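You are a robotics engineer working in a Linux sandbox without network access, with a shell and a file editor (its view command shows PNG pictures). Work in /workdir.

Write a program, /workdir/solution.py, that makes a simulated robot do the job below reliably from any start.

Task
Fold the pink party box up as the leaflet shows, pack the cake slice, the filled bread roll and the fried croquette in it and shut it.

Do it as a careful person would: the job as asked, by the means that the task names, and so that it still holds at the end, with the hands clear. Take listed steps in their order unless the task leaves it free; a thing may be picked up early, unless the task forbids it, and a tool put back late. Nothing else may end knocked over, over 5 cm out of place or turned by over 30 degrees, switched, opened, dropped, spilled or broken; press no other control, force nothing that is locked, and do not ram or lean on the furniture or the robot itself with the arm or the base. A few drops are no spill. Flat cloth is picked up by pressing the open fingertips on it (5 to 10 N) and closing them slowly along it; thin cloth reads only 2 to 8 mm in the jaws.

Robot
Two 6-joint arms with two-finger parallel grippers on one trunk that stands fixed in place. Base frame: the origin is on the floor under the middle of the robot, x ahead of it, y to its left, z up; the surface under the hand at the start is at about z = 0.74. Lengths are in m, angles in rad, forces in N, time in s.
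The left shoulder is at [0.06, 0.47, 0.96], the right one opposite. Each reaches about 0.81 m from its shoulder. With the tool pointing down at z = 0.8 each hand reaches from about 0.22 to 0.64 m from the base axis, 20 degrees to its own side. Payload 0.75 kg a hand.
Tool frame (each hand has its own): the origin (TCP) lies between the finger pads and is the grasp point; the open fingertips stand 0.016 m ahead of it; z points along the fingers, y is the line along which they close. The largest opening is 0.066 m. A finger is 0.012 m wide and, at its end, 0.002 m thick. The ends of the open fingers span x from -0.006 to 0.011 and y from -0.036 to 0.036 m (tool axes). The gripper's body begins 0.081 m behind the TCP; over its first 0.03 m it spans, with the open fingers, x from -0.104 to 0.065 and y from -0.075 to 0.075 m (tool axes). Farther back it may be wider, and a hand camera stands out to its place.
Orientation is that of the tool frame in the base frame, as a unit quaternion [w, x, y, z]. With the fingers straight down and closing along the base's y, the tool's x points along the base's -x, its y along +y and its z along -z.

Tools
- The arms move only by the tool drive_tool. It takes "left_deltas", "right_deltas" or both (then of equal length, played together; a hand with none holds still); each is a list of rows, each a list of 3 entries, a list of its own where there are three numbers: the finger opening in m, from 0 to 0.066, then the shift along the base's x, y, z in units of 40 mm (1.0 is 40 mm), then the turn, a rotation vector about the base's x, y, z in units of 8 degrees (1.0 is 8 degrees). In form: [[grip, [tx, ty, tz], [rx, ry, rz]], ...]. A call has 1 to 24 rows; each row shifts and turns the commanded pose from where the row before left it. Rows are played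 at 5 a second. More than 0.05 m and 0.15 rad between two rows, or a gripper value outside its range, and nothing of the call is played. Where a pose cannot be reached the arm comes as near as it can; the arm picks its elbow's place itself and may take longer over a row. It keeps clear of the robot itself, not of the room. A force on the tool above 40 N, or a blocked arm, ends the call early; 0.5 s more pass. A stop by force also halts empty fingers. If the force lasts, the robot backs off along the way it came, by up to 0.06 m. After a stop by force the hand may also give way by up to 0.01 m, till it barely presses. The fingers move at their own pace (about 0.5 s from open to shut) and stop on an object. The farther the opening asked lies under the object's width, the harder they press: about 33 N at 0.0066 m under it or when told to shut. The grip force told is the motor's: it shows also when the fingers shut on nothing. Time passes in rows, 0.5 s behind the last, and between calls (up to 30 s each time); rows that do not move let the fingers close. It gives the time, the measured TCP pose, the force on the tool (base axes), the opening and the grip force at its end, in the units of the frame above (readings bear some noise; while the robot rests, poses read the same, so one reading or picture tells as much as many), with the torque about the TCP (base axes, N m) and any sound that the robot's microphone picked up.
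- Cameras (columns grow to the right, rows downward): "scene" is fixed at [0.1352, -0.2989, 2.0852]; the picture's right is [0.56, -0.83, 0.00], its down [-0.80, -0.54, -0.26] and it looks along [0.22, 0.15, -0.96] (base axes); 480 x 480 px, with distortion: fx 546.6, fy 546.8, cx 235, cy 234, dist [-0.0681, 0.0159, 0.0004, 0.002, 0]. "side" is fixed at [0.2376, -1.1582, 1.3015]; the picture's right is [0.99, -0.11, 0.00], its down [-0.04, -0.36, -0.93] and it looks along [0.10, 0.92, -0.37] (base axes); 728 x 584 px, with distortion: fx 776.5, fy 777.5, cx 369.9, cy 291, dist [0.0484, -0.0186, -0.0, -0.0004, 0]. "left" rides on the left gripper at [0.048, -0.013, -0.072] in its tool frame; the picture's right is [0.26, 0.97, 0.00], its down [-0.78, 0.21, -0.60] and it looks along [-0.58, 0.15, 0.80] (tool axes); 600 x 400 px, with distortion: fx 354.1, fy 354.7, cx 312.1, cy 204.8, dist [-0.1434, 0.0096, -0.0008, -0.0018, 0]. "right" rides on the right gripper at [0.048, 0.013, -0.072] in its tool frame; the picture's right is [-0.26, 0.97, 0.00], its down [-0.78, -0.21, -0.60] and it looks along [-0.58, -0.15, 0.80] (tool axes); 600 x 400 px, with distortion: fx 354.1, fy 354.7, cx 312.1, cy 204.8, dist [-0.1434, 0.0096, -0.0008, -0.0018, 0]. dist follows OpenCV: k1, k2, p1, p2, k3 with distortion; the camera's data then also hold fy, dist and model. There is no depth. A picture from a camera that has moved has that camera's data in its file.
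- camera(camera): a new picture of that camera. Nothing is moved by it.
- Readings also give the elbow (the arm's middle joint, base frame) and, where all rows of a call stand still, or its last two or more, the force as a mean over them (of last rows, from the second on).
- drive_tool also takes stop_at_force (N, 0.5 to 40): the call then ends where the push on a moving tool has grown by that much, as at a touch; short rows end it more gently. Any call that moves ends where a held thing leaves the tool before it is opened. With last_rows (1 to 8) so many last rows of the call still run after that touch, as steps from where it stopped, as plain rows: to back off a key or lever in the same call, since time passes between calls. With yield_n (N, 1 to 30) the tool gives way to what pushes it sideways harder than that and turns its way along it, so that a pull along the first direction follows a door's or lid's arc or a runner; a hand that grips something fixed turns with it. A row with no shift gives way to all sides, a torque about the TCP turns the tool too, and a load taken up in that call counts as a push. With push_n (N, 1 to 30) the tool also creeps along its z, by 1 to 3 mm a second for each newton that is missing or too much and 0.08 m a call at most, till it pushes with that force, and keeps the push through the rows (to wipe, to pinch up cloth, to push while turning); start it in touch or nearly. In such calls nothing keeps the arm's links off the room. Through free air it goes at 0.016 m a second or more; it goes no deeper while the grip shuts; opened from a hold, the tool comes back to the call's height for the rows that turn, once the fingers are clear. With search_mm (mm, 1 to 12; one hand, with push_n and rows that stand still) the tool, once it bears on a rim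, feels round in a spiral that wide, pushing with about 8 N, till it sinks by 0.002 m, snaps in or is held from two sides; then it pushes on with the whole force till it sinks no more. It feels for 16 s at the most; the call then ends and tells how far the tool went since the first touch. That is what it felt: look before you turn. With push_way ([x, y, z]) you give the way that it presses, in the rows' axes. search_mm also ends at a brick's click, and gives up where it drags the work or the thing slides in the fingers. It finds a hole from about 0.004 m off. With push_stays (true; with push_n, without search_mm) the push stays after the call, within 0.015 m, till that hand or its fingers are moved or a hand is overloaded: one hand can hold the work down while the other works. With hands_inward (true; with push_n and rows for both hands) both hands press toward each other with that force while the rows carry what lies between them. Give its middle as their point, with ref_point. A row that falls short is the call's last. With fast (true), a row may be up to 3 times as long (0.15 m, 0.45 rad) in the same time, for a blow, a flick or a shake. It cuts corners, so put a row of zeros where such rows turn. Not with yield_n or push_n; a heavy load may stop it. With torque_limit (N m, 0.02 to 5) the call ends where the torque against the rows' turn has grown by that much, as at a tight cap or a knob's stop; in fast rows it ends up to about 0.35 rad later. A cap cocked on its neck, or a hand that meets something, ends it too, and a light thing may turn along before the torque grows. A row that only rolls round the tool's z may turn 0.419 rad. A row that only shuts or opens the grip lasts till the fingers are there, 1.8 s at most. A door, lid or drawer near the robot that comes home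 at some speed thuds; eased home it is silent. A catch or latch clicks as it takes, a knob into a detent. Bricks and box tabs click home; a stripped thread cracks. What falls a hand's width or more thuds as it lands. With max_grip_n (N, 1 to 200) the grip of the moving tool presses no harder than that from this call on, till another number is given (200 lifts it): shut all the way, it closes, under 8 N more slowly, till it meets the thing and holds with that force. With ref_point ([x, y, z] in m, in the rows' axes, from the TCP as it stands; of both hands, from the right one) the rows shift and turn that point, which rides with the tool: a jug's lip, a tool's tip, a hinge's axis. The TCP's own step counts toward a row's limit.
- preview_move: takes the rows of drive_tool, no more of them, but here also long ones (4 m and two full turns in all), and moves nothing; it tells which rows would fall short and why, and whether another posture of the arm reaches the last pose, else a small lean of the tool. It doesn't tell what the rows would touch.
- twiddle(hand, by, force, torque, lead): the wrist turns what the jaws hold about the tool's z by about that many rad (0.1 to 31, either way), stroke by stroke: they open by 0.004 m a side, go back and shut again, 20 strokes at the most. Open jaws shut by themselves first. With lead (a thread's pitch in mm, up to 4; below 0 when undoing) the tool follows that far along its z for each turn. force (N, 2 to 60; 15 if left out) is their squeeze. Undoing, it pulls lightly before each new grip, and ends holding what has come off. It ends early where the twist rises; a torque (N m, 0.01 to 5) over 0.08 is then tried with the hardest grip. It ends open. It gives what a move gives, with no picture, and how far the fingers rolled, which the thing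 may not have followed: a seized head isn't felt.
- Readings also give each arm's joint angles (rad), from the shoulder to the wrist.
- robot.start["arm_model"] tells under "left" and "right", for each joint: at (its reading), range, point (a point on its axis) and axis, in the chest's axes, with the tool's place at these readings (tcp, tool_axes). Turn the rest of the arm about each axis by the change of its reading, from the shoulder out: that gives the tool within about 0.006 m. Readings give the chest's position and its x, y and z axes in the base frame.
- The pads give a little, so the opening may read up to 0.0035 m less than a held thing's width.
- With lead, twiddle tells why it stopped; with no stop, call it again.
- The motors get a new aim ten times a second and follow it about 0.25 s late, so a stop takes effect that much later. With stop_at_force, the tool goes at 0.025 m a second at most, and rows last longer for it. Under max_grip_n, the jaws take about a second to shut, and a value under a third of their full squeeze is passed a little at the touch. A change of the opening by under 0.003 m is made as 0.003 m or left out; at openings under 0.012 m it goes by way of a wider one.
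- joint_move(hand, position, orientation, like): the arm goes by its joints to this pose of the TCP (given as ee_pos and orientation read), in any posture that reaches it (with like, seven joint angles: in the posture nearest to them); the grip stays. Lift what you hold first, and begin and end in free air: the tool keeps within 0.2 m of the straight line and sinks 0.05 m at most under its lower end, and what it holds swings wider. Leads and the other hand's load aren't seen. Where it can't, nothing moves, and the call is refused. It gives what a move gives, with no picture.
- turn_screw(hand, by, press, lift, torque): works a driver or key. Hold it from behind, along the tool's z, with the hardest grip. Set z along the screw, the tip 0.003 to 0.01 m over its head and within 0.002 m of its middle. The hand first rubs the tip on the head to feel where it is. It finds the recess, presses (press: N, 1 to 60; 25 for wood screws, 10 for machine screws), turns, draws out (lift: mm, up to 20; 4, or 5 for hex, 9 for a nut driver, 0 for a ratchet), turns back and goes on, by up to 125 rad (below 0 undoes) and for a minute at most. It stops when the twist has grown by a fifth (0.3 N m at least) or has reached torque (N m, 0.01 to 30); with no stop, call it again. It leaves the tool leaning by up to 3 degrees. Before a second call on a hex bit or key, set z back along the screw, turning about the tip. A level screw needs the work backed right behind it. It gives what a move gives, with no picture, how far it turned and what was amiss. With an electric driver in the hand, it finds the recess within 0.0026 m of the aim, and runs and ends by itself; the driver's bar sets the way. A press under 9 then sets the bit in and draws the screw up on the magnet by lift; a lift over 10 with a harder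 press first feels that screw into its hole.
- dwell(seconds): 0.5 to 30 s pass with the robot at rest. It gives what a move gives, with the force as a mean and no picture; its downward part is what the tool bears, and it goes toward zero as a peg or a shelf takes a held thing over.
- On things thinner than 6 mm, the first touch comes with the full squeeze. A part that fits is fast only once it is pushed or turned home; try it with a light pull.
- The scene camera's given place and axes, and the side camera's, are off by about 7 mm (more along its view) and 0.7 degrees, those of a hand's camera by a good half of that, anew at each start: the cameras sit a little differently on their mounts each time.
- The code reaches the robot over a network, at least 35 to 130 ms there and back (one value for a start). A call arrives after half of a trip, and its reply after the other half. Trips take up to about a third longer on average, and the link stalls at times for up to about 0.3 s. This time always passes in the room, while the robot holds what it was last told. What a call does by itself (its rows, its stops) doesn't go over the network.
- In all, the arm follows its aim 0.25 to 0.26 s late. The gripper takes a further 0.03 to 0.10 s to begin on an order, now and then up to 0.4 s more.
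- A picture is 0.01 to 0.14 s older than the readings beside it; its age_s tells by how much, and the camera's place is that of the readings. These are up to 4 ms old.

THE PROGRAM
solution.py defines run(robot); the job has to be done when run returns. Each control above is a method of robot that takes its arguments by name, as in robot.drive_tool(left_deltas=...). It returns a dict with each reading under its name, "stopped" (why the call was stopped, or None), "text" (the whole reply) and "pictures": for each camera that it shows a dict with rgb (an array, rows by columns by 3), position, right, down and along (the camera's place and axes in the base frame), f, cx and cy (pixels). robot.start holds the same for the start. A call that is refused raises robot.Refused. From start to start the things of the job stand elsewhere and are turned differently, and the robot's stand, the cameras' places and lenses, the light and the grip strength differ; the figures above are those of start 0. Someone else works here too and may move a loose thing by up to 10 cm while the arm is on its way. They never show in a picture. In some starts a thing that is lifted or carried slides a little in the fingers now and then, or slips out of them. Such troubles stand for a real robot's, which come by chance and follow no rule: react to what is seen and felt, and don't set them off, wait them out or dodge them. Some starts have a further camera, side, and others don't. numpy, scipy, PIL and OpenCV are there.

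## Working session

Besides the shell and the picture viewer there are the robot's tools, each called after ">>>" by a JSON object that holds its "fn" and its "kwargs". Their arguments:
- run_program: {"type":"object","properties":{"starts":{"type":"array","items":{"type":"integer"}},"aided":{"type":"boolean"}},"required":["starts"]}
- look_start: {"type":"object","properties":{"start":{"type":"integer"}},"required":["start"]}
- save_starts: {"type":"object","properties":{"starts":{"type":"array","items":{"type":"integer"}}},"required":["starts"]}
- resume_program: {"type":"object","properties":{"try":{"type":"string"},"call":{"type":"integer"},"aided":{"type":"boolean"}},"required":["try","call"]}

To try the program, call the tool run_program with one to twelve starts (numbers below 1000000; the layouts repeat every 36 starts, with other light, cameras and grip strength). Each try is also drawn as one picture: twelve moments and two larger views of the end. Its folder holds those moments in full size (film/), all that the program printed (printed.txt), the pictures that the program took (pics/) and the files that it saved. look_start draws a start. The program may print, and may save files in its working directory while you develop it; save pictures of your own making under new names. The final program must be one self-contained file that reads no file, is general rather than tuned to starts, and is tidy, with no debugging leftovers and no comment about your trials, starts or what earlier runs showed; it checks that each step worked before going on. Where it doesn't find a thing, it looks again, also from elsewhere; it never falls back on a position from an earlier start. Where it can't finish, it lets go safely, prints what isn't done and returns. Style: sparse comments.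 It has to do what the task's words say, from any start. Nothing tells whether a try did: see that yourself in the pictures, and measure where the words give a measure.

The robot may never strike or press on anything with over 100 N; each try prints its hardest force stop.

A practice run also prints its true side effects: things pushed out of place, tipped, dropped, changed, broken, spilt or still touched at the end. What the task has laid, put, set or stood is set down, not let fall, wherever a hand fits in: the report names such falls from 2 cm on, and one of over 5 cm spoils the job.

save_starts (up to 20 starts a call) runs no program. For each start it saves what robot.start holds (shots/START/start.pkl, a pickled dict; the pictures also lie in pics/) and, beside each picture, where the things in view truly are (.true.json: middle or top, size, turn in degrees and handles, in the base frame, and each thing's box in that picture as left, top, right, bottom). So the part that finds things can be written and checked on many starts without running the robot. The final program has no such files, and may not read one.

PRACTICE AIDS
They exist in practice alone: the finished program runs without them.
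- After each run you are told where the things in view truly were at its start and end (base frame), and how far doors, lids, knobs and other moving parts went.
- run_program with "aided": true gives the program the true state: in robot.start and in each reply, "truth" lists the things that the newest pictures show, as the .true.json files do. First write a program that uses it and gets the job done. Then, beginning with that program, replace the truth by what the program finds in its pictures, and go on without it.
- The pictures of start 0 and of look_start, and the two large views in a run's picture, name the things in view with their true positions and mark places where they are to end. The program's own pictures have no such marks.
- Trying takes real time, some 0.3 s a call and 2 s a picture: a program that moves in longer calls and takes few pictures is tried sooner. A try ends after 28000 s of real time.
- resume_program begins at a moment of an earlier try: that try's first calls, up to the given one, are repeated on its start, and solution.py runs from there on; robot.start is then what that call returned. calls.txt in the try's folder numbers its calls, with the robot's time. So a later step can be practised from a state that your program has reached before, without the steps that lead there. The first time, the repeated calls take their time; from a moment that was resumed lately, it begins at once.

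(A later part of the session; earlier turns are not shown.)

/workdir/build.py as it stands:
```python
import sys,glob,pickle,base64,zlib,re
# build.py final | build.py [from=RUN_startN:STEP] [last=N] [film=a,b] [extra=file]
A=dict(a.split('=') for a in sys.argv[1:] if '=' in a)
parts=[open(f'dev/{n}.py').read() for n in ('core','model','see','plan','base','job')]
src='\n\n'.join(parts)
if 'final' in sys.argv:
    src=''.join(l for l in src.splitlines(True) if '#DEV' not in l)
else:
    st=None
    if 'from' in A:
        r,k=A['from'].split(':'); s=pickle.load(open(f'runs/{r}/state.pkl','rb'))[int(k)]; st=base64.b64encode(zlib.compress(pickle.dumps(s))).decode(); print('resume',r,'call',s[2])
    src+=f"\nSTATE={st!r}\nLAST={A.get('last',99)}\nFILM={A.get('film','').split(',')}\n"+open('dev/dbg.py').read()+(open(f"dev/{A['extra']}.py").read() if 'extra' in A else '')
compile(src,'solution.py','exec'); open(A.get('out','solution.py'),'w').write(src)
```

```bash
cd /workdir && wc -l dev/*.py sim.py build.py && cat dev/core.py dev/model.py
```

```text
   316 dev/base.py
    30 dev/c1.py
   243 dev/core.py
    83 dev/dbg.py
    22 dev/e1.py
    14 dev/e10.py
    12 dev/e11.py
    19 dev/e2.py
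    22 dev/e3.py
    23 dev/e4.py
    20 dev/e5.py
    17 dev/e6.py
    13 dev/e7.py
    15 dev/e8.py
    17 dev/e9.py
   341 dev/job.py
    25 dev/kin.py
    83 dev/model.py
   271 dev/ops.py
   105 dev/plan.py
   292 dev/see.py
     3 dev/t.py
    70 dev/x0.py
   118 dev/x1.py
   131 dev/x2.py
    56 sim.py
    13 build.py
  2374 total
import copy
from functools import partial
from itertools import product

import cv2
import numpy as np
from scipy.spatial import ConvexHull
from scipy.spatial.transform import Rotation as Rot

D = np.pi / 180
X, Y, Z = np.eye(3)
TABLE = 740.0            # all lengths are in mm
TIP = np.array([2.7, 0, 16.3])      # the point between the fingertips, in the tool frame
OPEN = 66.0


class Trouble(Exception):
    """A step went wrong in a way that another try may mend."""


def unit(v):
    v = np.asarray(v, float)
    return v / np.linalg.norm(v)


def rot(axis, deg):
    x, y, z = unit(axis)
    k = np.array([[0, -z, y], [z, 0, -x], [-y, x, 0]])
    return np.eye(3) + np.sin(deg * D) * k + (1 - np.cos(deg * D)) * k @ k


def rotvec(R):
    return Rot.from_matrix(R).as_rotvec()


def turn(v):
    return Rot.from_rotvec(v).as_matrix()


def frame(z, y):
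    z = unit(z)
    y = unit(y - z * (y @ z))
    return np.column_stack([np.cross(y, z), y, z])


def sin(deg):
    return np.sin(deg * D)


def cos(deg):
    return np.cos(deg * D)


def wrap(deg):
    return (deg + 180) % 360 - 180


JOINTS = [0, 1, 3, 4, 5, 6]


class Kinematics:
    """Six joints to the point between the fingertips, and back."""

    def __init__(self, model, chest):
        self.at = np.array(model['at'])[JOINTS]
        self.range = np.array(model['range'])[JOINTS]
        self.points = (np.array(model['point'])[JOINTS] + chest) * 1000
        self.axes = np.array([unit(a) for a in np.array(model['axis'])[JOINTS]])
        u, _, v = np.linalg.svd(np.array(model['tool_axes']).T)
        self.R = u @ v
        self.tip = (np.array(model['tcp']) + chest) * 1000 + self.R @ TIP
        self.shoulder, elbow, wrist = self.points[[1, 2, 4]]
        self.upper, self.fore = np.linalg.norm(elbow - self.shoulder), np.linalg.norm(wrist - elbow)
        self.hand = self.R.T @ (self.tip - wrist)
        self.angles = self.arm_angles(wrist)

    def forward(self, q):
        R, t, A, P = np.eye(3), np.zeros(3), [], []
        for axis, point, Ri in zip(self.axes, self.points, turn(self.axes * (q - self.at)[:, None])):
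            A.append(R @ axis)
            P.append(R @ point + t)
            t, R = t + R @ (point - Ri @ point), R @ Ri
        p = R @ self.tip + t
        return p, R @ self.R, np.vstack([np.cross(A, p - np.array(P)).T, np.transpose(A)])

    def reach(self, p, R):
        return np.linalg.norm(p - R @ self.hand - self.shoulder)

    def arm_angles(self, wrist):
        d = wrist - self.shoulder
        a, b, c = self.upper, self.fore, min(np.linalg.norm(d), self.upper + self.fore - 1)
        rise = np.arctan2(d[2], np.hypot(d[0], d[1])) + np.arccos((a * a + c * c - b * b) / (2 * a * c))
        return np.array([np.arctan2(d[1], d[0]) * self.axes[0, 2], -rise, -np.arccos((a * a + b * b - c * c) / (2 * a * b))])

    def inverse(self, p, R, near=None):
        q = self.at.copy()
        q[:3] += self.arm_angles(p - R @ self.hand) - self.angles
        q[3:] = 0
        _, R0, J = self.forward(q)
        roll, pitch, last = J[3:, 3:].T
        B = frame(roll, pitch)
        a, b, c = Rot.from_matrix(B.T @ R @ R0.T @ B).as_euler('ZYZ')
        options = [np.array([a, b, c]), np.array([a + np.pi, -b, c + np.pi])]
        goal = np.zeros(3) if near is None else near[3:]
        options = [goal + (o * [1, 1, np.sign(roll @ last)] - goal + np.pi) % (2 * np.pi) - np.pi for o in options]
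        q[3:] = options[0] if near is None else min(options, key=lambda o: np.abs(o - goal).sum())
        for _ in range(2):
            p1, R1, J = self.forward(q)
            J[:3] /= 1000
            step = J.T @ np.linalg.solve(J @ J.T + 1e-5 * np.eye(6), np.r_[(p - p1) / 1000, rotvec(R @ R1.T)])
            q += np.clip(step, -0.02, 0.02)
        return q


class Arm:
    """Turns wanted fingertip poses and forces into rows, allowing for the joints' sag and friction."""
    FRICTION = np.array([[3, 2, 8.3, 2.5, 2, 5], [0.01, 0.021, 0, 0, 0, 0]]) * 1e-3      # at no reach, and per mm
    SAG = np.array([0, 63, 0, 0, 40, 0]) * 1e-6
    STIFFNESS = np.array([97, 230, 300, 50, 160, 20]) * 1e3

    def __init__(self, start, name):
        self.name = name
        self.kin = Kinematics(start['arm_model'][name], np.array(start['chest position']))
        self.side = np.sign(self.kin.shoulder[1])
        self.offset = np.zeros(6)       # true joint angles less the read ones
        self.bias, self.slack = np.zeros(6), np.zeros(6)
        self.read(start)
        self.grip = min(OPEN, self.width)
        self.resync()

    def read(self, reply):
        w, x, y, z = reply[self.name + '_orientation']
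        R = Rot.from_quat([x, y, z, w]).as_matrix()
        tip = np.array(reply[self.name + '_ee_pos']) * 1000 + R @ TIP
        self.q = self.kin.inverse(tip, R, np.array(reply[self.name + '_joint angles'])[JOINTS]) + self.offset
        self.tip, self.R, _ = self.kin.forward(self.q)
        self.width = reply[self.name + '_grip_width'] * 1000

    def resync(self):
        self.aim_q, self.loaded_q, self.push = self.q.copy(), self.q.copy(), np.zeros(3)
        self.command = self.kin.forward(self.q + self.SAG * self.kin.forward(self.q)[2][2] - self.bias - self.offset)[:2]

    def correct(self, offset):
        change, self.offset = offset - self.offset, offset.copy()
        self.q, self.aim_q, self.loaded_q = self.q + change, self.aim_q + change, self.loaded_q + change
        self.tip, self.R, _ = self.kin.forward(self.q)

    def aim(self):
        return self.kin.forward(self.aim_q)[:2]

    def above(self, p, R, height):
        """The point over p at that height or more, drawn in as far as the arm's reach asks."""
        p = np.r_[p[:2], max(p[2], TABLE + height)]
        return p + unit((self.kin.shoulder - p) * [1, 1, 0]) * max(self.kin.reach(p, R) - 594, 0) * 1.1

    def upright(self, p, R, rest, near):
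        """The joints at the rest pose, with the hand stood up from this pose without a spin."""
        q, tilt = self.kin.inverse(p, R, near), np.cross(R[:, 2], -Z)
        for t in (0.25, 0.5, 0.75, 1):
            q = self.kin.inverse(p + (rest - p) * t, turn(tilt / np.sinc(np.arccos(-R[2, 2]) / np.pi) * t) @ R, q)
        return np.clip(q, self.kin.range[:, 0] + 0.3, self.kin.range[:, 1] - 0.3)

    def row(self, p, R, grip, push):
        q = np.clip(self.kin.inverse(p, R, self.aim_q), self.kin.range[:, 0] + 0.03, self.kin.range[:, 1] - 0.03)
        J = self.kin.forward(q)[2]
        loaded = q + push @ J[:3] / self.STIFFNESS
        self.slack = np.clip(self.slack + (loaded - self.loaded_q) / 0.002, -1, 1)
        self.aim_q, self.loaded_q, self.grip, self.push = q, loaded, grip, push
        p1, R1, _ = self.kin.forward(loaded + self.SAG * J[2] - self.bias - self.offset + [1, abs(J[2, 1])] @ self.FRICTION * self.slack)
        p0, R0 = self.command
        shift, spin = p1 - p0 - (R1 - R0) @ TIP, rotvec(R1 @ R0.T)
        k = max(1, np.linalg.norm(shift) / 49.5, np.linalg.norm(spin) / 0.149)
        R1 = turn(spin / k) @ R0
        self.command = p0 + shift / k + (R1 - R0) @ TIP, R1
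        return [float(np.clip(grip, 0, OPEN)) / 1000, list(shift / k / 40), list(spin / k / (8 * D))]


def at(p=None, R=None, grip=None, push=(0, 0, 0), step=None):
    """A waypoint; what is None stays as it was. step is the longest shift of a row on the way there."""
    return p, R, grip, np.array(push, float), step


class Motion:
    def __init__(self, robot, start):
        self.robot, self.clicks = robot, 0
        self.arms = self.left, self.right = Arm(start, 'left'), Arm(start, 'right')

    def go(self, ways, step=30, hold=0, free=False, **options):
        """Play waypoints, {arm: [...]}, in step, then rest for hold rows. After a free move the rest error trims later moves."""
        now = {a: (*a.aim(), a.grip, a.push) for a in ways}
        rows = {a: [] for a in ways}
        for i in range(max(map(len, ways.values()))):
            goal, n = dict(now), 1
            for a, way in ways.items():
                if i < len(way):
                    p, R, _, push = now[a]
                    *goal[a], longest = [old if new is None else new for new, old in zip(way[i], (*now[a], step))]
                    n = max(n, np.linalg.norm(goal[a][0] - p) / longest, np.linalg.norm(rotvec(goal[a][1] @ R.T)) / (7.5 * D),
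                            np.linalg.norm(goal[a][3] - push) / 5)
            n = int(np.ceil(n - 1e-3))
            for a in ways:
                (p, R, grip, push), (p1, R1, grip1, push1) = now[a], goal[a]
                spin = rotvec(R1 @ R.T)
                rows[a] += [a.row(p + (p1 - p) * t, turn(spin * t) @ R, grip + (grip1 - grip) * t, push + (push1 - push) * t)
                            for t in np.arange(1, n + 1) / n]
            now = goal
        for a in ways:
            rows[a] += [[rows[a][-1][0], [0, 0, 0], [0, 0, 0]]] * hold
        try:
            for part in np.array_split(np.arange(len(rows[a])), -(-len(rows[a]) // 24)):
                self.drive(**{a.name + '_deltas': rows[a][part[0]:part[-1] + 1] for a in ways}, **options)
        except Trouble:
            for a in ways:
                a.resync()
            raise
        for a in ways if free else ():
            a.bias += 0.8 * (a.q - a.aim_q)
            a.aim_q, a.loaded_q = a.q.copy(), a.q.copy()

    def drive(self, **arguments):
        try:
            reply = self.robot.drive_tool(**arguments)
        except self.robot.Refused as refusal:
            raise Trouble(refusal)
        for a in self.arms:
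            a.read(reply)
        self.clicks += reply['text'].count('click')
        if reply['stopped'] or 'out of reach' in reply['text']:
            raise Trouble(reply['stopped'] or 'a pose is out of reach')

    def travel(self, goals, height):
        """Free move, {arm: (p, R, grip)}: up to that height, by way of the arm's upright rest pose, and down to p."""
        ways, spins = {}, {}
        for a, (p, R, grip) in goals.items():
            rest = np.array([370, 225 * a.side, TABLE + max(height, 120)])
            p0, R0 = a.aim()
            spins[a] = a.upright(p0, R0, rest, a.aim_q), a.upright(p, R, rest, None)
            ways[a] = ([at(a.above(p0, R0, height), step=25), at(rest, a.kin.forward(spins[a][0])[1])],
                       [at(a.above(p, R, height), R, grip), at(p, step=25)])
        n = 1 + int(max(abs(q1 - q0).max() for q0, q1 in spins.values()) / 1.5)
        for a, (q0, q1) in spins.items():
            ways[a] = ways[a][0] + [at(R=a.kin.forward(q)[1]) for q in np.linspace(q0, q1, n + 1)[1:]] + ways[a][1]
        self.go(ways, step=40, free=True)
def mirrored(half):
    return half + [(-x, y) for x, y in half[::-1]]


def blank_panels():
    """name: (parent, a point of the crease, the way away from it, outline), in the flat blank's axes."""
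    panels = {
        'base': (None, None, None, mirrored([(81.5, -66.6), (81.5, 66.7)])),
        'front': ('base', (0, -66.6), (0, -1), mirrored([(80.5, -124.5), (80.5, -66.6)])),
        'top': ('front', (0, -124.5), (0, -1), mirrored([(79.5, -131.5), (79.5, -124.5)])),
        'inner': ('top', (0, -131.5), (0, -1), mirrored([(28, -188), (29, -190.5), (63, -190.5), (64, -188), (78, -188), (79, -131.5)])),
        'back': ('base', (0, 66.7), (0, 1), mirrored([(80.5, 66.7), (80.5, 124.6)])),
        'lid': ('back', (0, 124.6), (0, 1), mirrored([(77.2, 124.6), (77.2, 247.1)])),
        'flap': ('lid', (0, 247.1), (0, 1), mirrored([(72, 247.1), (59, 296.7)]))}
    for s in (-1, 1):
        def side(points, e=1):
            return [(s * x, e * y) for x, y in points]
        panels['side', s] = ('base', (s * 81.5, 0), (s, 0), side([(81.5, -63.2), (139.7, -63.2), (139.7, 63.2), (81.5, 63.2)]))
        panels['wing', s] = ('lid', (s * 77.2, 0), (s, 0),
                             side([(77.2, 128), (96, 138), (111, 151), (122, 166), (127, 183), (127, 219), (77.2, 240)]))
        for e in (-1, 1):
            panels['ear', s, e] = (('side', s), (0, e * 63.2), (0, e),
                                   side([(83.5, 63.2), (139.7, 63.2), (139.7, 104), (129, 122.2), (83.5, 122.2)], e))
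    return panels


PANELS = blank_panels()
MIDDLE = np.array([0, 54, 0])


def panel_frames(angles):
    """Each panel's turn and shift from the flat blank, at these fold angles."""
    frames = {}
    for name, (parent, point, out, _) in PANELS.items():
        if parent is None:
            frames[name] = np.eye(3), np.zeros(3)
            continue
        R0, t0 = frames[parent]
        R, c = rot((out[1], -out[0], 0), angles.get(name, 0)), np.r_[point, 1.5]
        frames[name] = R0 @ R, t0 + R0 @ (c - R @ c)
    return frames


class Pose:
    """Where the blank lies; called with a point in the blank's axes, it gives that point in the base frame."""

    def __init__(self, x, y, yaw):
        self.c, self.yaw, self.R = np.array([x, y, TABLE]), yaw, rot(Z, yaw)
        self.x, self.y = self.R[:, 0], self.R[:, 1]

    def __call__(self, x, y, z=0):
        return self.c + self.R @ np.array([x, y, z], float)

    def carried(self, other, p):
        """Where a point that goes with the blank in this pose lies in the other."""
        return other(*(self.R.T @ (p - self.c)))

    def near(self, other, shift, turned):
        return np.linalg.norm(other.c - self.c) < shift and abs(wrap(other.yaw - self.yaw)) < turned

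    def towards(self, other, share):
        return centred(self(*MIDDLE) * (1 - share) + other(*MIDDLE) * share, self.yaw + wrap(other.yaw - self.yaw) * share)


def centred(middle, yaw):
    return Pose(*(middle - rot(Z, yaw) @ MIDDLE)[:2], yaw)


def panel_points(box, angles, names):
    clouds = [np.zeros((0, 3))]
    for name, (R, t) in panel_frames(angles).items():
        if name in names:
            outline = np.array(PANELS[name][3])
            edge = np.vstack([np.linspace(a, b, int(np.linalg.norm(b - a) / 8) + 2) for a, b in zip(outline, np.roll(outline, 1, 0))])
            points = np.vstack([edge, (edge[::2] + outline.mean(0)) / 2])
            clouds.append((np.c_[points, np.full(len(points), 1.5)] @ R.T + t) @ box.R.T + box.c)
    return np.vstack(clouds)


def on_panel(box, name, angles, x, y, z=0):
    """A point of the flat blank, on the outside of the card unless z is given, at these fold angles."""
    R, t = panel_frames(angles)[name]
    return box(*(R @ (x, y, z) + t))
```

```bash
cd /workdir && cat dev/see.py dev/plan.py
```

```text
CREASES = list(PANELS)[1:]


def outline_samples(spacing=6):
    """Points along every panel's outline: its number, the point, and the way out of the panel there."""
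    rows = []
    for number, (_, _, _, outline) in enumerate(PANELS.values()):
        corners = np.array(outline, float)
        sense = np.sign(cv2.contourArea(corners.astype(np.float32), True))
        for a, b in zip(corners, np.roll(corners, -1, 0)):
            n, (dx, dy) = int(np.linalg.norm(b - a) / spacing), unit(b - a)
            rows += [(number, *(a + (b - a) * (i + 0.5) / n), 0, dy * sense, -dx * sense, 0) for i in range(n)]
    rows = np.array(rows)
    return rows[:, 0].astype(int), rows[:, 1:4], rows[:, 4:]


PANEL_OF, EDGE_POINTS, EDGE_OUT = outline_samples()


def sample(image, pixels):
    pixels = pixels.astype(np.float32)
    return cv2.remap(image, pixels[..., 0], pixels[..., 1], cv2.INTER_LINEAR, borderMode=cv2.BORDER_REPLICATE)


class Picture:
    def __init__(self, data, arm=None):
        self.name, self.arm = arm.name if arm else 'scene', arm
        self.rgb = cv2.GaussianBlur(data['rgb'].astype(np.float32), (0, 0), 0.7) + 4
        self.size = np.array(self.rgb.shape[1::-1])
        self.balance(np.ones(3))
        self.K = np.array([[data['f'], 0, data['cx']], [0, data.get('fy', data['f']), data['cy']], [0, 0, 1]])
        self.dist = np.array(data.get('dist', np.zeros(5)), float)
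        self.mount = np.array(data['position']) * 1000, frame(np.array(data['along']), np.array(data['down']))
        if arm:
            self.q = arm.q - arm.offset
            p, R, _ = arm.kin.forward(self.q)
            self.mount = R.T @ (self.mount[0] - p), R.T @ self.mount[1]

    def balance(self, white):
        r, g, b = (self.rgb / white.astype(np.float32)).transpose(2, 0, 1)
        self.light = (r + g + b) / 3
        self.yellow = ((r + g) / 2 - b) / self.light
        self.pink = (r + 1.7 * b - 2.7 * g) / self.light - 0.6 * np.maximum(self.yellow - 0.15, 0)
        self.light /= np.percentile(self.light, 85)

    def table_colour(self):
        _, pixels, seen = self.plan(0, (420, 50), (110, 500), 5)
        bright = seen & (sample(self.light, pixels) > 0.6) & (sample(self.yellow, pixels) < 0.45)
        pink = sample(self.pink, pixels)[bright]
        return np.median(sample(self.rgb, pixels)[bright][pink <= np.percentile(pink, 25)], 0)

    def place(self, error, offset=None):
        """Put the camera where it truly is, given the errors of its mount and of the arm's joints."""
        p, R = self.arm.kin.forward(self.q + offset)[:2] if self.arm else (np.zeros(3), np.eye(3))
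        self.p, self.R = p + R @ (self.mount[0] + error[:3]), R @ turn(error[3:]) @ self.mount[1]

    def project(self, points):
        local = (points - self.p) @ self.R
        xy = local[..., :2] / np.maximum(local[..., 2:], 1)
        xy /= np.maximum(1, np.linalg.norm(xy, axis=-1, keepdims=True) / 1.5)
        x, y = xy[..., 0], xy[..., 1]
        k1, k2, p1, p2, k3 = self.dist
        r = x * x + y * y
        radial = 1 + r * (k1 + r * (k2 + r * k3))
        return np.stack([x * radial + 2 * p1 * x * y + p2 * (r + 2 * x * x),
                         y * radial + p1 * (r + 2 * y * y) + 2 * p2 * x * y], -1) * self.K[[0, 1], [0, 1]] + self.K[:2, 2]

    def shows(self, pixels):
        return ((pixels > 4) & (pixels < self.size - 5)).all(-1)

    def plan(self, height, centre, half, step):
        """A level grid of points, with the pixels that show them and whether these lie in the picture."""
        axes = [c + np.arange(-h, h + 1e-3, step) for c, h in zip(centre, half)]
        grid = np.stack(np.meshgrid(*axes, [TABLE + height], indexing='ij'), -1)[:, :, 0]
        pixels = self.project(grid)
        return grid, pixels, self.shows(pixels)

    def edges(self, pixels, normals, reach):
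        """How far out along each normal the card ends against the table, and whether it does so clearly."""
        steps = np.arange(-reach - 5, reach + 6)
        line = pixels[:, None] + normals[:, None] * steps[:, None]
        pink, light = sample(self.pink, line), sample(self.light, line)

        def part(values, *offsets):
            return np.mean([values[:, 5 + k:len(steps) - 5 + k] for k in offsets], 0)

        drop = part(pink, -3, -2, -1) - part(pink, 1, 2, 3)
        good = (drop > 0.17) & (part(pink, -3, -2) > 0.15) & (np.minimum(part(light, 3, 4), part(light, 5)) > 0.45)
        good &= self.shows(line[:, 5:-5])
        best = np.argmax(good * drop * (1 - 0.5 * np.abs(steps[5:-5]) / reach), 1)
        slope = np.maximum(-np.diff(np.take_along_axis(pink, best[:, None] + np.arange(2, 9), 1)), 0) ** 2 + 1e-9
        return steps[5 + best] + slope @ np.arange(-2.5, 3) / slope.sum(1), good[np.arange(len(best)), best]


class Estimate:
    """The blank's pose and fold angles with the errors of the cameras and joints, in one Kalman filter."""
    BOX, FOLDS = np.arange(3), np.arange(3, 18)
    CAMERA = {'scene': np.arange(18, 24), 'left': np.arange(24, 30), 'right': np.arange(30, 36)}
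    OFFSET = {'left': np.arange(36, 42), 'right': np.arange(42, 48)}
    DELTA = np.r_[np.full(18, 0.1), np.tile([0.1] * 3 + [1e-4] * 3, 3), np.full(12, 1e-4)]

    def __init__(self):
        self.x = np.zeros(48)
        self.P = np.diag(np.r_[500, 500, 90, [0.3] * 15, 7, 7, 12, [0.7 * D] * 3, ([3.5, 3.5, 6] + [0.4 * D] * 3) * 2,
                               np.array([1.5, 1, 1, 3.5, 2, 3] * 2) * D] ** 2)

    @property
    def box(self):
        return Pose(*self.x[self.BOX])

    @property
    def angles(self):
        return dict(zip(CREASES, self.x[self.FOLDS]))

    def put(self, index, values, spread):
        self.x[index] = values
        self.P[index], self.P[:, index] = 0, 0
        self.loosen(index, spread)

    def loosen(self, index, spread):
        self.P[index, index] += np.square(spread)

    def fold(self, angles, spread=8):
        self.put(self.FOLDS[[CREASES.index(name) for name in angles]], list(angles.values()), spread)

    def place(self, picture, x=None):
        x = self.x if x is None else x
        picture.place(x[self.CAMERA[picture.name]], x[self.OFFSET[picture.name]] if picture.arm else None)
        return picture

    def frames(self, x):
        box = Pose(*x[self.BOX])
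        R, t = map(np.array, zip(*panel_frames(dict(zip(CREASES, x[self.FOLDS]))).values()))
        return box.R @ R, t @ box.R.T + box.c

    def silhouette(self, picture, x):
        """The mask of the card's faces, and the outline samples on its rim: number, point, normal and pixels per mm."""
        R, t = self.frames(x)
        inside = np.einsum('ni,ni->n', R[:, :, 2], self.place(picture, x).p - t) > 1.5
        local, R, t = EDGE_POINTS + Z * 3 * inside[PANEL_OF, None], R[PANEL_OF], t[PANEL_OF]
        points = np.einsum('nij,nj->ni', R, local) + t
        pixels = picture.project(points)
        mask = np.zeros(picture.size[::-1], np.uint8)
        for number in range(len(PANELS)):
            cv2.fillPoly(mask, [np.round(pixels[PANEL_OF == number] * 8).astype(np.int32)], 1, shift=3)
        out, along = (picture.project(points + np.einsum('nij,nj->ni', R, way)) - pixels for way in (EDGE_OUT, np.cross(Z, EDGE_OUT)))
        normals = along[:, ::-1] * [1, -1] / (np.linalg.norm(along, axis=1, keepdims=True) + 1e-9)
        normals *= np.sign(np.sum(normals * out, 1, keepdims=True))
        scale = picture.K[0, 0] / np.linalg.norm(points - picture.p, axis=1)
        steps = np.c_[-2 - scale, -4 - scale, 2 + 2 * scale, 3 + 4 * scale, 4 + 7 * scale]
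        cover = sample(mask, pixels[:, None] + normals[:, None] * steps[..., None])
        rim = np.nonzero(picture.shows(pixels) & (cover == [1, 1, 0, 0, 0]).all(1))[0]
        return mask, rim, local[rim], normals[rim], scale[rim]

    def fit(self, picture):
        """Fit the card's rim to the picture, if it fits. Gives how many rim samples agree and how many don't."""
        x, prior, reach = self.x, np.linalg.inv(self.P), None
        active = np.r_[self.BOX, self.FOLDS, self.CAMERA[picture.name], self.OFFSET.get(picture.name, self.BOX[:0])]
        while reach is None or reach > 2:
            _, rim, local, normals, scale = self.silhouette(picture, x)
            if len(rim) < 8:
                return 0, 0

            def pixels(x):
                R, t = self.frames(x)
                return self.place(picture, x).project(np.einsum('nij,nj->ni', R[PANEL_OF[rim]], local) + t[PANEL_OF[rim]])

            now, J = pixels(x), np.zeros((len(rim), len(x)))
            for i in active:
                J[:, i] = np.sum((pixels(x + np.eye(len(x))[i] * self.DELTA[i]) - now) * normals, 1) / self.DELTA[i]
            reach = reach * 0.6 if reach else min(4 + 2.5 * np.percentile(np.sum(J @ self.P * J, 1), 85) ** 0.5, 70)
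            miss, found = picture.edges(now, normals, max(int(reach), 3))
            noise, rest = 0.4 + 0.5 * scale, miss
            for k in (3, 2, 1.5, 1, 1):
                weights = found / (3 * noise + reach / 3) ** 2 / (1 + (rest / (noise + reach / 4) / k) ** 2) ** 2
                P = np.linalg.inv(prior + J.T * weights @ J)
                new = self.x + P @ (J.T * weights) @ (miss + J @ (x - self.x))
                rest = miss - J @ (new - x)
            x = new
        across = pixels(x)[:, None] + normals[:, None] * np.outer(3 + 2 * noise, (-1, 1))[..., None]
        pink, light = sample(picture.pink, across).T, sample(picture.light, across).T
        agree = found & (np.abs(rest) < 2.5 * noise)
        differ = ~agree & ((pink[0] < 0.12) & (light[0] > 0.62) | (pink[1] > 0.2) & (light[1] > 0.4))
        self.debug = pixels(x), agree, differ, (x - self.x) @ prior @ (x - self.x)  #DEV
        agree, differ, surprise = agree.sum(), differ.sum(), (x - self.x) @ prior @ (x - self.x)
        if agree < 12 + 1.5 * differ or surprise > 60:
            return 0, differ + agree * (surprise > 60)
        self.x, self.P = x, (P + P.T) / 2
        return agree, differ

    def search(self, picture, yaws):
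        """The pose at which the card's shape best covers what is pink, found in a plan view at 4 mm a pixel."""
        grid, pixels, seen = self.place(picture).plan(3, (450, 100), (600, 800), 4)
        votes = np.where(sample(picture.pink, pixels) > 0.17, 1.0, -1.0 * (sample(picture.light, pixels) > 0.6)) * seen
        i, j, found = 135, 200, []
        for yaw in yaws:
            shape = sample(self.silhouette(picture, np.r_[grid[i, j, :2], yaw, self.x[3:]])[0], pixels[i - 80:i + 81, j - 80:j + 81])
            score = cv2.matchTemplate(votes.astype(np.float32), shape.astype(np.float32), cv2.TM_CCORR) / shape.sum()
            found.append((score.max(), *grid[80:-80, 80:-80].reshape(-1, 3)[score.argmax(), :2], yaw))
        return max(found)


def blobs(mask, joined=None):
    count, labels = cv2.connectedComponents((mask if joined is None else joined).astype(np.uint8))
    return [mask & (labels == i) for i in range(1, count)]


def grown(mask, radius):
    return cv2.distanceTransform((~mask).astype(np.uint8), cv2.DIST_L2, 5) <= radius


def square(size):
    return np.ones((int(size), int(size)), np.uint8)


class Table:
    """The table's near and right edges and the leaflet that stands on it, from a scene picture."""

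    def __init__(self, picture, blank):
        grid, pixels, seen = picture.plan(0, (550, 0), (400, 700), 4)
        x, y = grid[:, 0, 0], grid[0, :, 1]
        pink, light, yellow = (sample(channel, pixels) for channel in (picture.pink, picture.light, picture.yellow))
        top = seen & (light > 0.55) & (np.abs(yellow) < 0.15)
        self.near = x[(top[:, (y > -300) & (y < 400)].mean(1) < 0.25) & (x < 400)].max(initial=x[0])
        self.right = y[(top[(x > self.near + 20) & (x < 650)].mean(0) < 0.2) & (y < -250)].max(initial=y[0])
        prints = seen & (pink > 0.15) & ~grown(sample(blank, pixels) > 0, 5) & (grid[..., 0] > self.near + 200) & (grid[..., 1] > self.right + 40)
        prints = cv2.erode(prints.astype(np.uint8), square(3)) > 0
        if prints.sum() < 100:
            raise Trouble('the leaflet is not in view')
        self.leaflet = ConvexHull(grid[max(blobs(prints, grown(prints, 11)), key=np.sum)][:, :2]).equations

    def room(self, points):
        """How far these points stay from the leaflet, which leans back and reaches beyond its drawings."""
        back = np.maximum(-self.leaflet[:, 0], 0) * 0.5 * (points[:, 2:] - TABLE)
        return (points[:, :2] @ self.leaflet[:, :2].T + self.leaflet[:, 2] + back).max(1).min() - 35


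class Food:
    SIZES = {'cake slice': (54, 42, 28, 1), 'bread roll': (51, 51, 28, 25), 'croquette': (58, 24, 21, 9)}  # with the corner radius

    def __init__(self, kind, centre, axis):
        self.kind, self.centre, self.axis = kind, np.r_[centre[:2], TABLE], axis
        self.length, self.width, self.height, corner = self.SIZES[kind]
        half = np.array([self.length, self.width]) / 2
        flat = np.stack(np.meshgrid(*np.linspace(-half, half, 9).T), -1).reshape(-1, 2)
        core = np.clip(flat, corner - half, half - corner)
        flat = core + (flat - core) / np.maximum(np.linalg.norm(flat - core, axis=1, keepdims=True) / corner, 1)
        self.points = self.centre + flat @ [axis, np.cross(Z, axis)] + Z * (self.height - min(corner, 6))

    def gap(self, points):
        return np.linalg.norm(self.points[:, None, :2] - points[:, :2], axis=2).min(initial=999)


def patch_shape(points, smear=np.zeros(3)):
    """A patch's middle, long axis, length and width, less the smear of its height in a slanted view."""
    values, vectors = np.linalg.eigh((np.cov(points.T) - np.outer(smear, smear) / 16)[:2, :2])
    return points.mean(0), np.r_[vectors[:, 1], 0], *(4 * np.sqrt(np.maximum(values[::-1], 1)))


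def find_cake(picture, table, *window):
    """By the row of three blue dots on its icing."""
    grid, pixels, seen = picture.plan(30, *window)
    step, turns = window[-1], np.array([rot(Z, a) for a in range(0, 180, 6)])
    blue = np.where(sample(picture.light, pixels) > 0.5, -sample(picture.yellow, pixels), -1).astype(np.float32)
    seen &= (grid[..., 0] > table.near) & (grid[..., 1] > table.right)
    spots = np.argwhere(seen & (blue > 0.04) & (cv2.morphologyEx(blue, cv2.MORPH_TOPHAT, square(16 / step)) > 0.02))[:30000]
    if not len(spots):
        return []
    pattern = np.array([(x, y, 0) for y in (0, -12, 12) for x in (-15, 0, 15)]) @ turns.transpose(0, 2, 1)
    values = sample(blue, (spots[:, None] + pattern[..., :2].reshape(-1, 2) / step)[..., ::-1]).reshape(-1, len(turns), 9)
    score = (values[..., :3].min(2) - np.maximum(values[..., 3:].max(2), 0)) * (values.min(2) > -0.3)
    spot, way = np.unravel_index(score.argmax(), score.shape)
    if score.max() < 0.025:
        return []
    near = (np.abs((grid - grid[tuple(spots[spot])]) @ turns[way])[..., :2] < (24, 11)).all(2)
    dots = near & (blue > values[spot, way, :3].min() - score.max() / 2)
    return [Food('cake slice', *patch_shape(grid[dots])[:2])]


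def find_foods(picture, table, centre=(480, -30), half=(300, 600), step=2):
    """The foods in view; the roll and the croquette show as a round and a long orange patch."""
    cake = find_cake(picture, table, centre, half, step)
    grid, pixels, seen = picture.plan(14, centre, half, step)
    seen &= (grid[..., 0] > table.near) & (grid[..., 1] > table.right)
    mask = seen & (sample(picture.yellow, pixels) > 0.45) & (sample(picture.light, pixels) > 0.25)
    foods = list(cake)
    for patch in blobs(cv2.morphologyEx(mask.astype(np.uint8), cv2.MORPH_OPEN, square(10 / step)) > 0):
        ray = grid[patch].mean(0) - picture.p
        middle, axis, length, width = patch_shape(grid[patch], 24 * ray / ray[2])
        if 42 < length < 75 and width > 17 and all(f.gap(middle[None]) > 10 for f in cake):
            foods.append(Food('bread roll' if width > 38 else 'croquette', middle, axis))
    return foods
PLATFORM = 184.0, 833.0      # front edge and top of the robot's own base plate


def lean(toward, deg):
    return rot(np.cross(Z, toward), deg)


def down(bulk):
    """Fingers down, with the hand's bulky side (tool -x) facing that way."""
    return frame(-Z, np.cross(Z, bulk))


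def heading(deg):
    return np.array([cos(deg), sin(deg), 0])


def home(arm, p):
    d = arm.kin.shoulder - p
    return np.arctan2(d[1], d[0]) / D


def pad(R, side, grip=OPEN):
    """From the tip of the finger on that side to the point between the tips."""
    return -np.sign(side @ R[:, 1]) * R[:, 1] * grip / 2


def hand_blocks(grip):
    """The hand as blocks (x, y and z ranges) about the point between the tips: body first, then fingers."""
    blocks = [(-22, 22, -75, 75, -113, -88), (22, 65, -18, 18, -110, -80), (-104, -55, -22, 22, -145, -108),
              (-55, 30, -30, 30, -150, -113), (-28, 28, -28, 28, -240, -150)]
    for w, y0, y1, z0, z1 in ((12, 1, 11, -25, -12), (17, 3, 17, -38, -25), (22, 4, 24, -52, -38), (26, 5, 31, -88, -52)):
        blocks += [(-w, w, grip / 2 + y0, grip / 2 + y1, z0, z1), (-w, w, -grip / 2 - y1, -grip / 2 - y0, z0, z1)]
    blocks = np.array(blocks, float).reshape(-1, 3, 2)
    return blocks.mean(2), np.diff(blocks)[..., 0] / 2


GRID = np.array([(x, y, z) for x in (-1, 0, 1) for y in (-1, -0.5, 0, 0.5, 1) for z in (-1, 0, 1)])


class Hand:
    def __init__(self, p, R, grip):
        self.p, self.R = p, R
        self.centres, self.halves = hand_blocks(grip)
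        self.points = (self.centres[:, None] + self.halves[:, None] * GRID).reshape(-1, 3) @ R.T + p
        self.body = self.points[:5 * len(GRID)]

    def gap(self, points, blocks=slice(None)):
        local = (points - self.p) @ self.R
        local = local[np.linalg.norm(local + 100 * Z, axis=1) < 200]
        d = np.abs(local[:, None] - self.centres[blocks]) - self.halves[blocks]
        return np.min(np.linalg.norm(np.maximum(d, 0), axis=2) + np.minimum(d.max(2), 0), initial=99)


class Option:
    """One way for an arm to do a step, with the smallest margin (mm) that it leaves."""
    reach, margin, line = 592, 99, 0

    def __init__(self, arm, poses, cost=0.0, **data):
        self.arm, self.poses, self.cost = arm, poses, cost
        self.__dict__.update(data)
        self.p, self.R, self.grip = poses[0]

    def rate(self, table, things, worked=np.zeros((0, 3))):
        """things: what the hand must miss, pose by pose. worked: what its fingers alone may touch."""
        self.why = 'given' if self.margin < 20 else 'reach'  #DEV
        self.margin = min(self.margin, *(self.reach - self.arm.kin.reach(p, R) for p, R, _ in self.poses))
        self.hands, q = [], None
        for i, (p, R, grip) in enumerate(self.poses):
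            if self.margin < -10:
                break
            q, hand = self.arm.kin.inverse(p, R, q), Hand(p, R, grip)
            self.hands.append(hand)
            margins = (np.min([q - self.arm.kin.range[:, 0], self.arm.kin.range[:, 1] - q]) / D * 1.5, q[4] / D - 10,
                       hand.body[:, 2].min() - TABLE - 5, table.room(hand.points),
                       np.maximum(hand.points[:, 0] - PLATFORM[0], hand.points[:, 2] - PLATFORM[1]).min() - 10,
                       hand.gap(things[min(i, len(things) - 1)]) + 4, hand.gap(worked, slice(5)))
            if min(margins) < self.margin: self.why = 'limit wrist table leaflet platform things worked'.split()[np.argmin(margins)]  #DEV
            self.margin = min(self.margin, *margins)
        return self

    @property
    def merit(self):
        return worth(self.margin) - self.cost


def worth(margin):
    return min(margin, 20) - max(10 - margin, 0)


def ranked(options):
    return sorted((o for o in options if o.margin > -10), key=lambda o: -o.merit)


def choose(workers, holders, match):
    """The best matching pair of rated options that keeps the hands apart, after its smallest margin."""
    best, choice, holders = -np.inf, (-np.inf, None, None), ranked(holders)
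    for w in ranked(workers):
        for h in holders:
            if w.merit + h.merit + 20 <= best:
                break
            if w.arm is not h.arm and match(w, h):
                apart = min(min(a.gap(h.hands[0].points), h.hands[0].gap(a.points)) for a in w.hands[:getattr(w, 'shared', None)])
                if w.merit + h.merit + worth(apart) > best:
                    best, choice = w.merit + h.merit + worth(apart), (min(w.margin, h.margin, apart - 4), w, h)
    return choice
```

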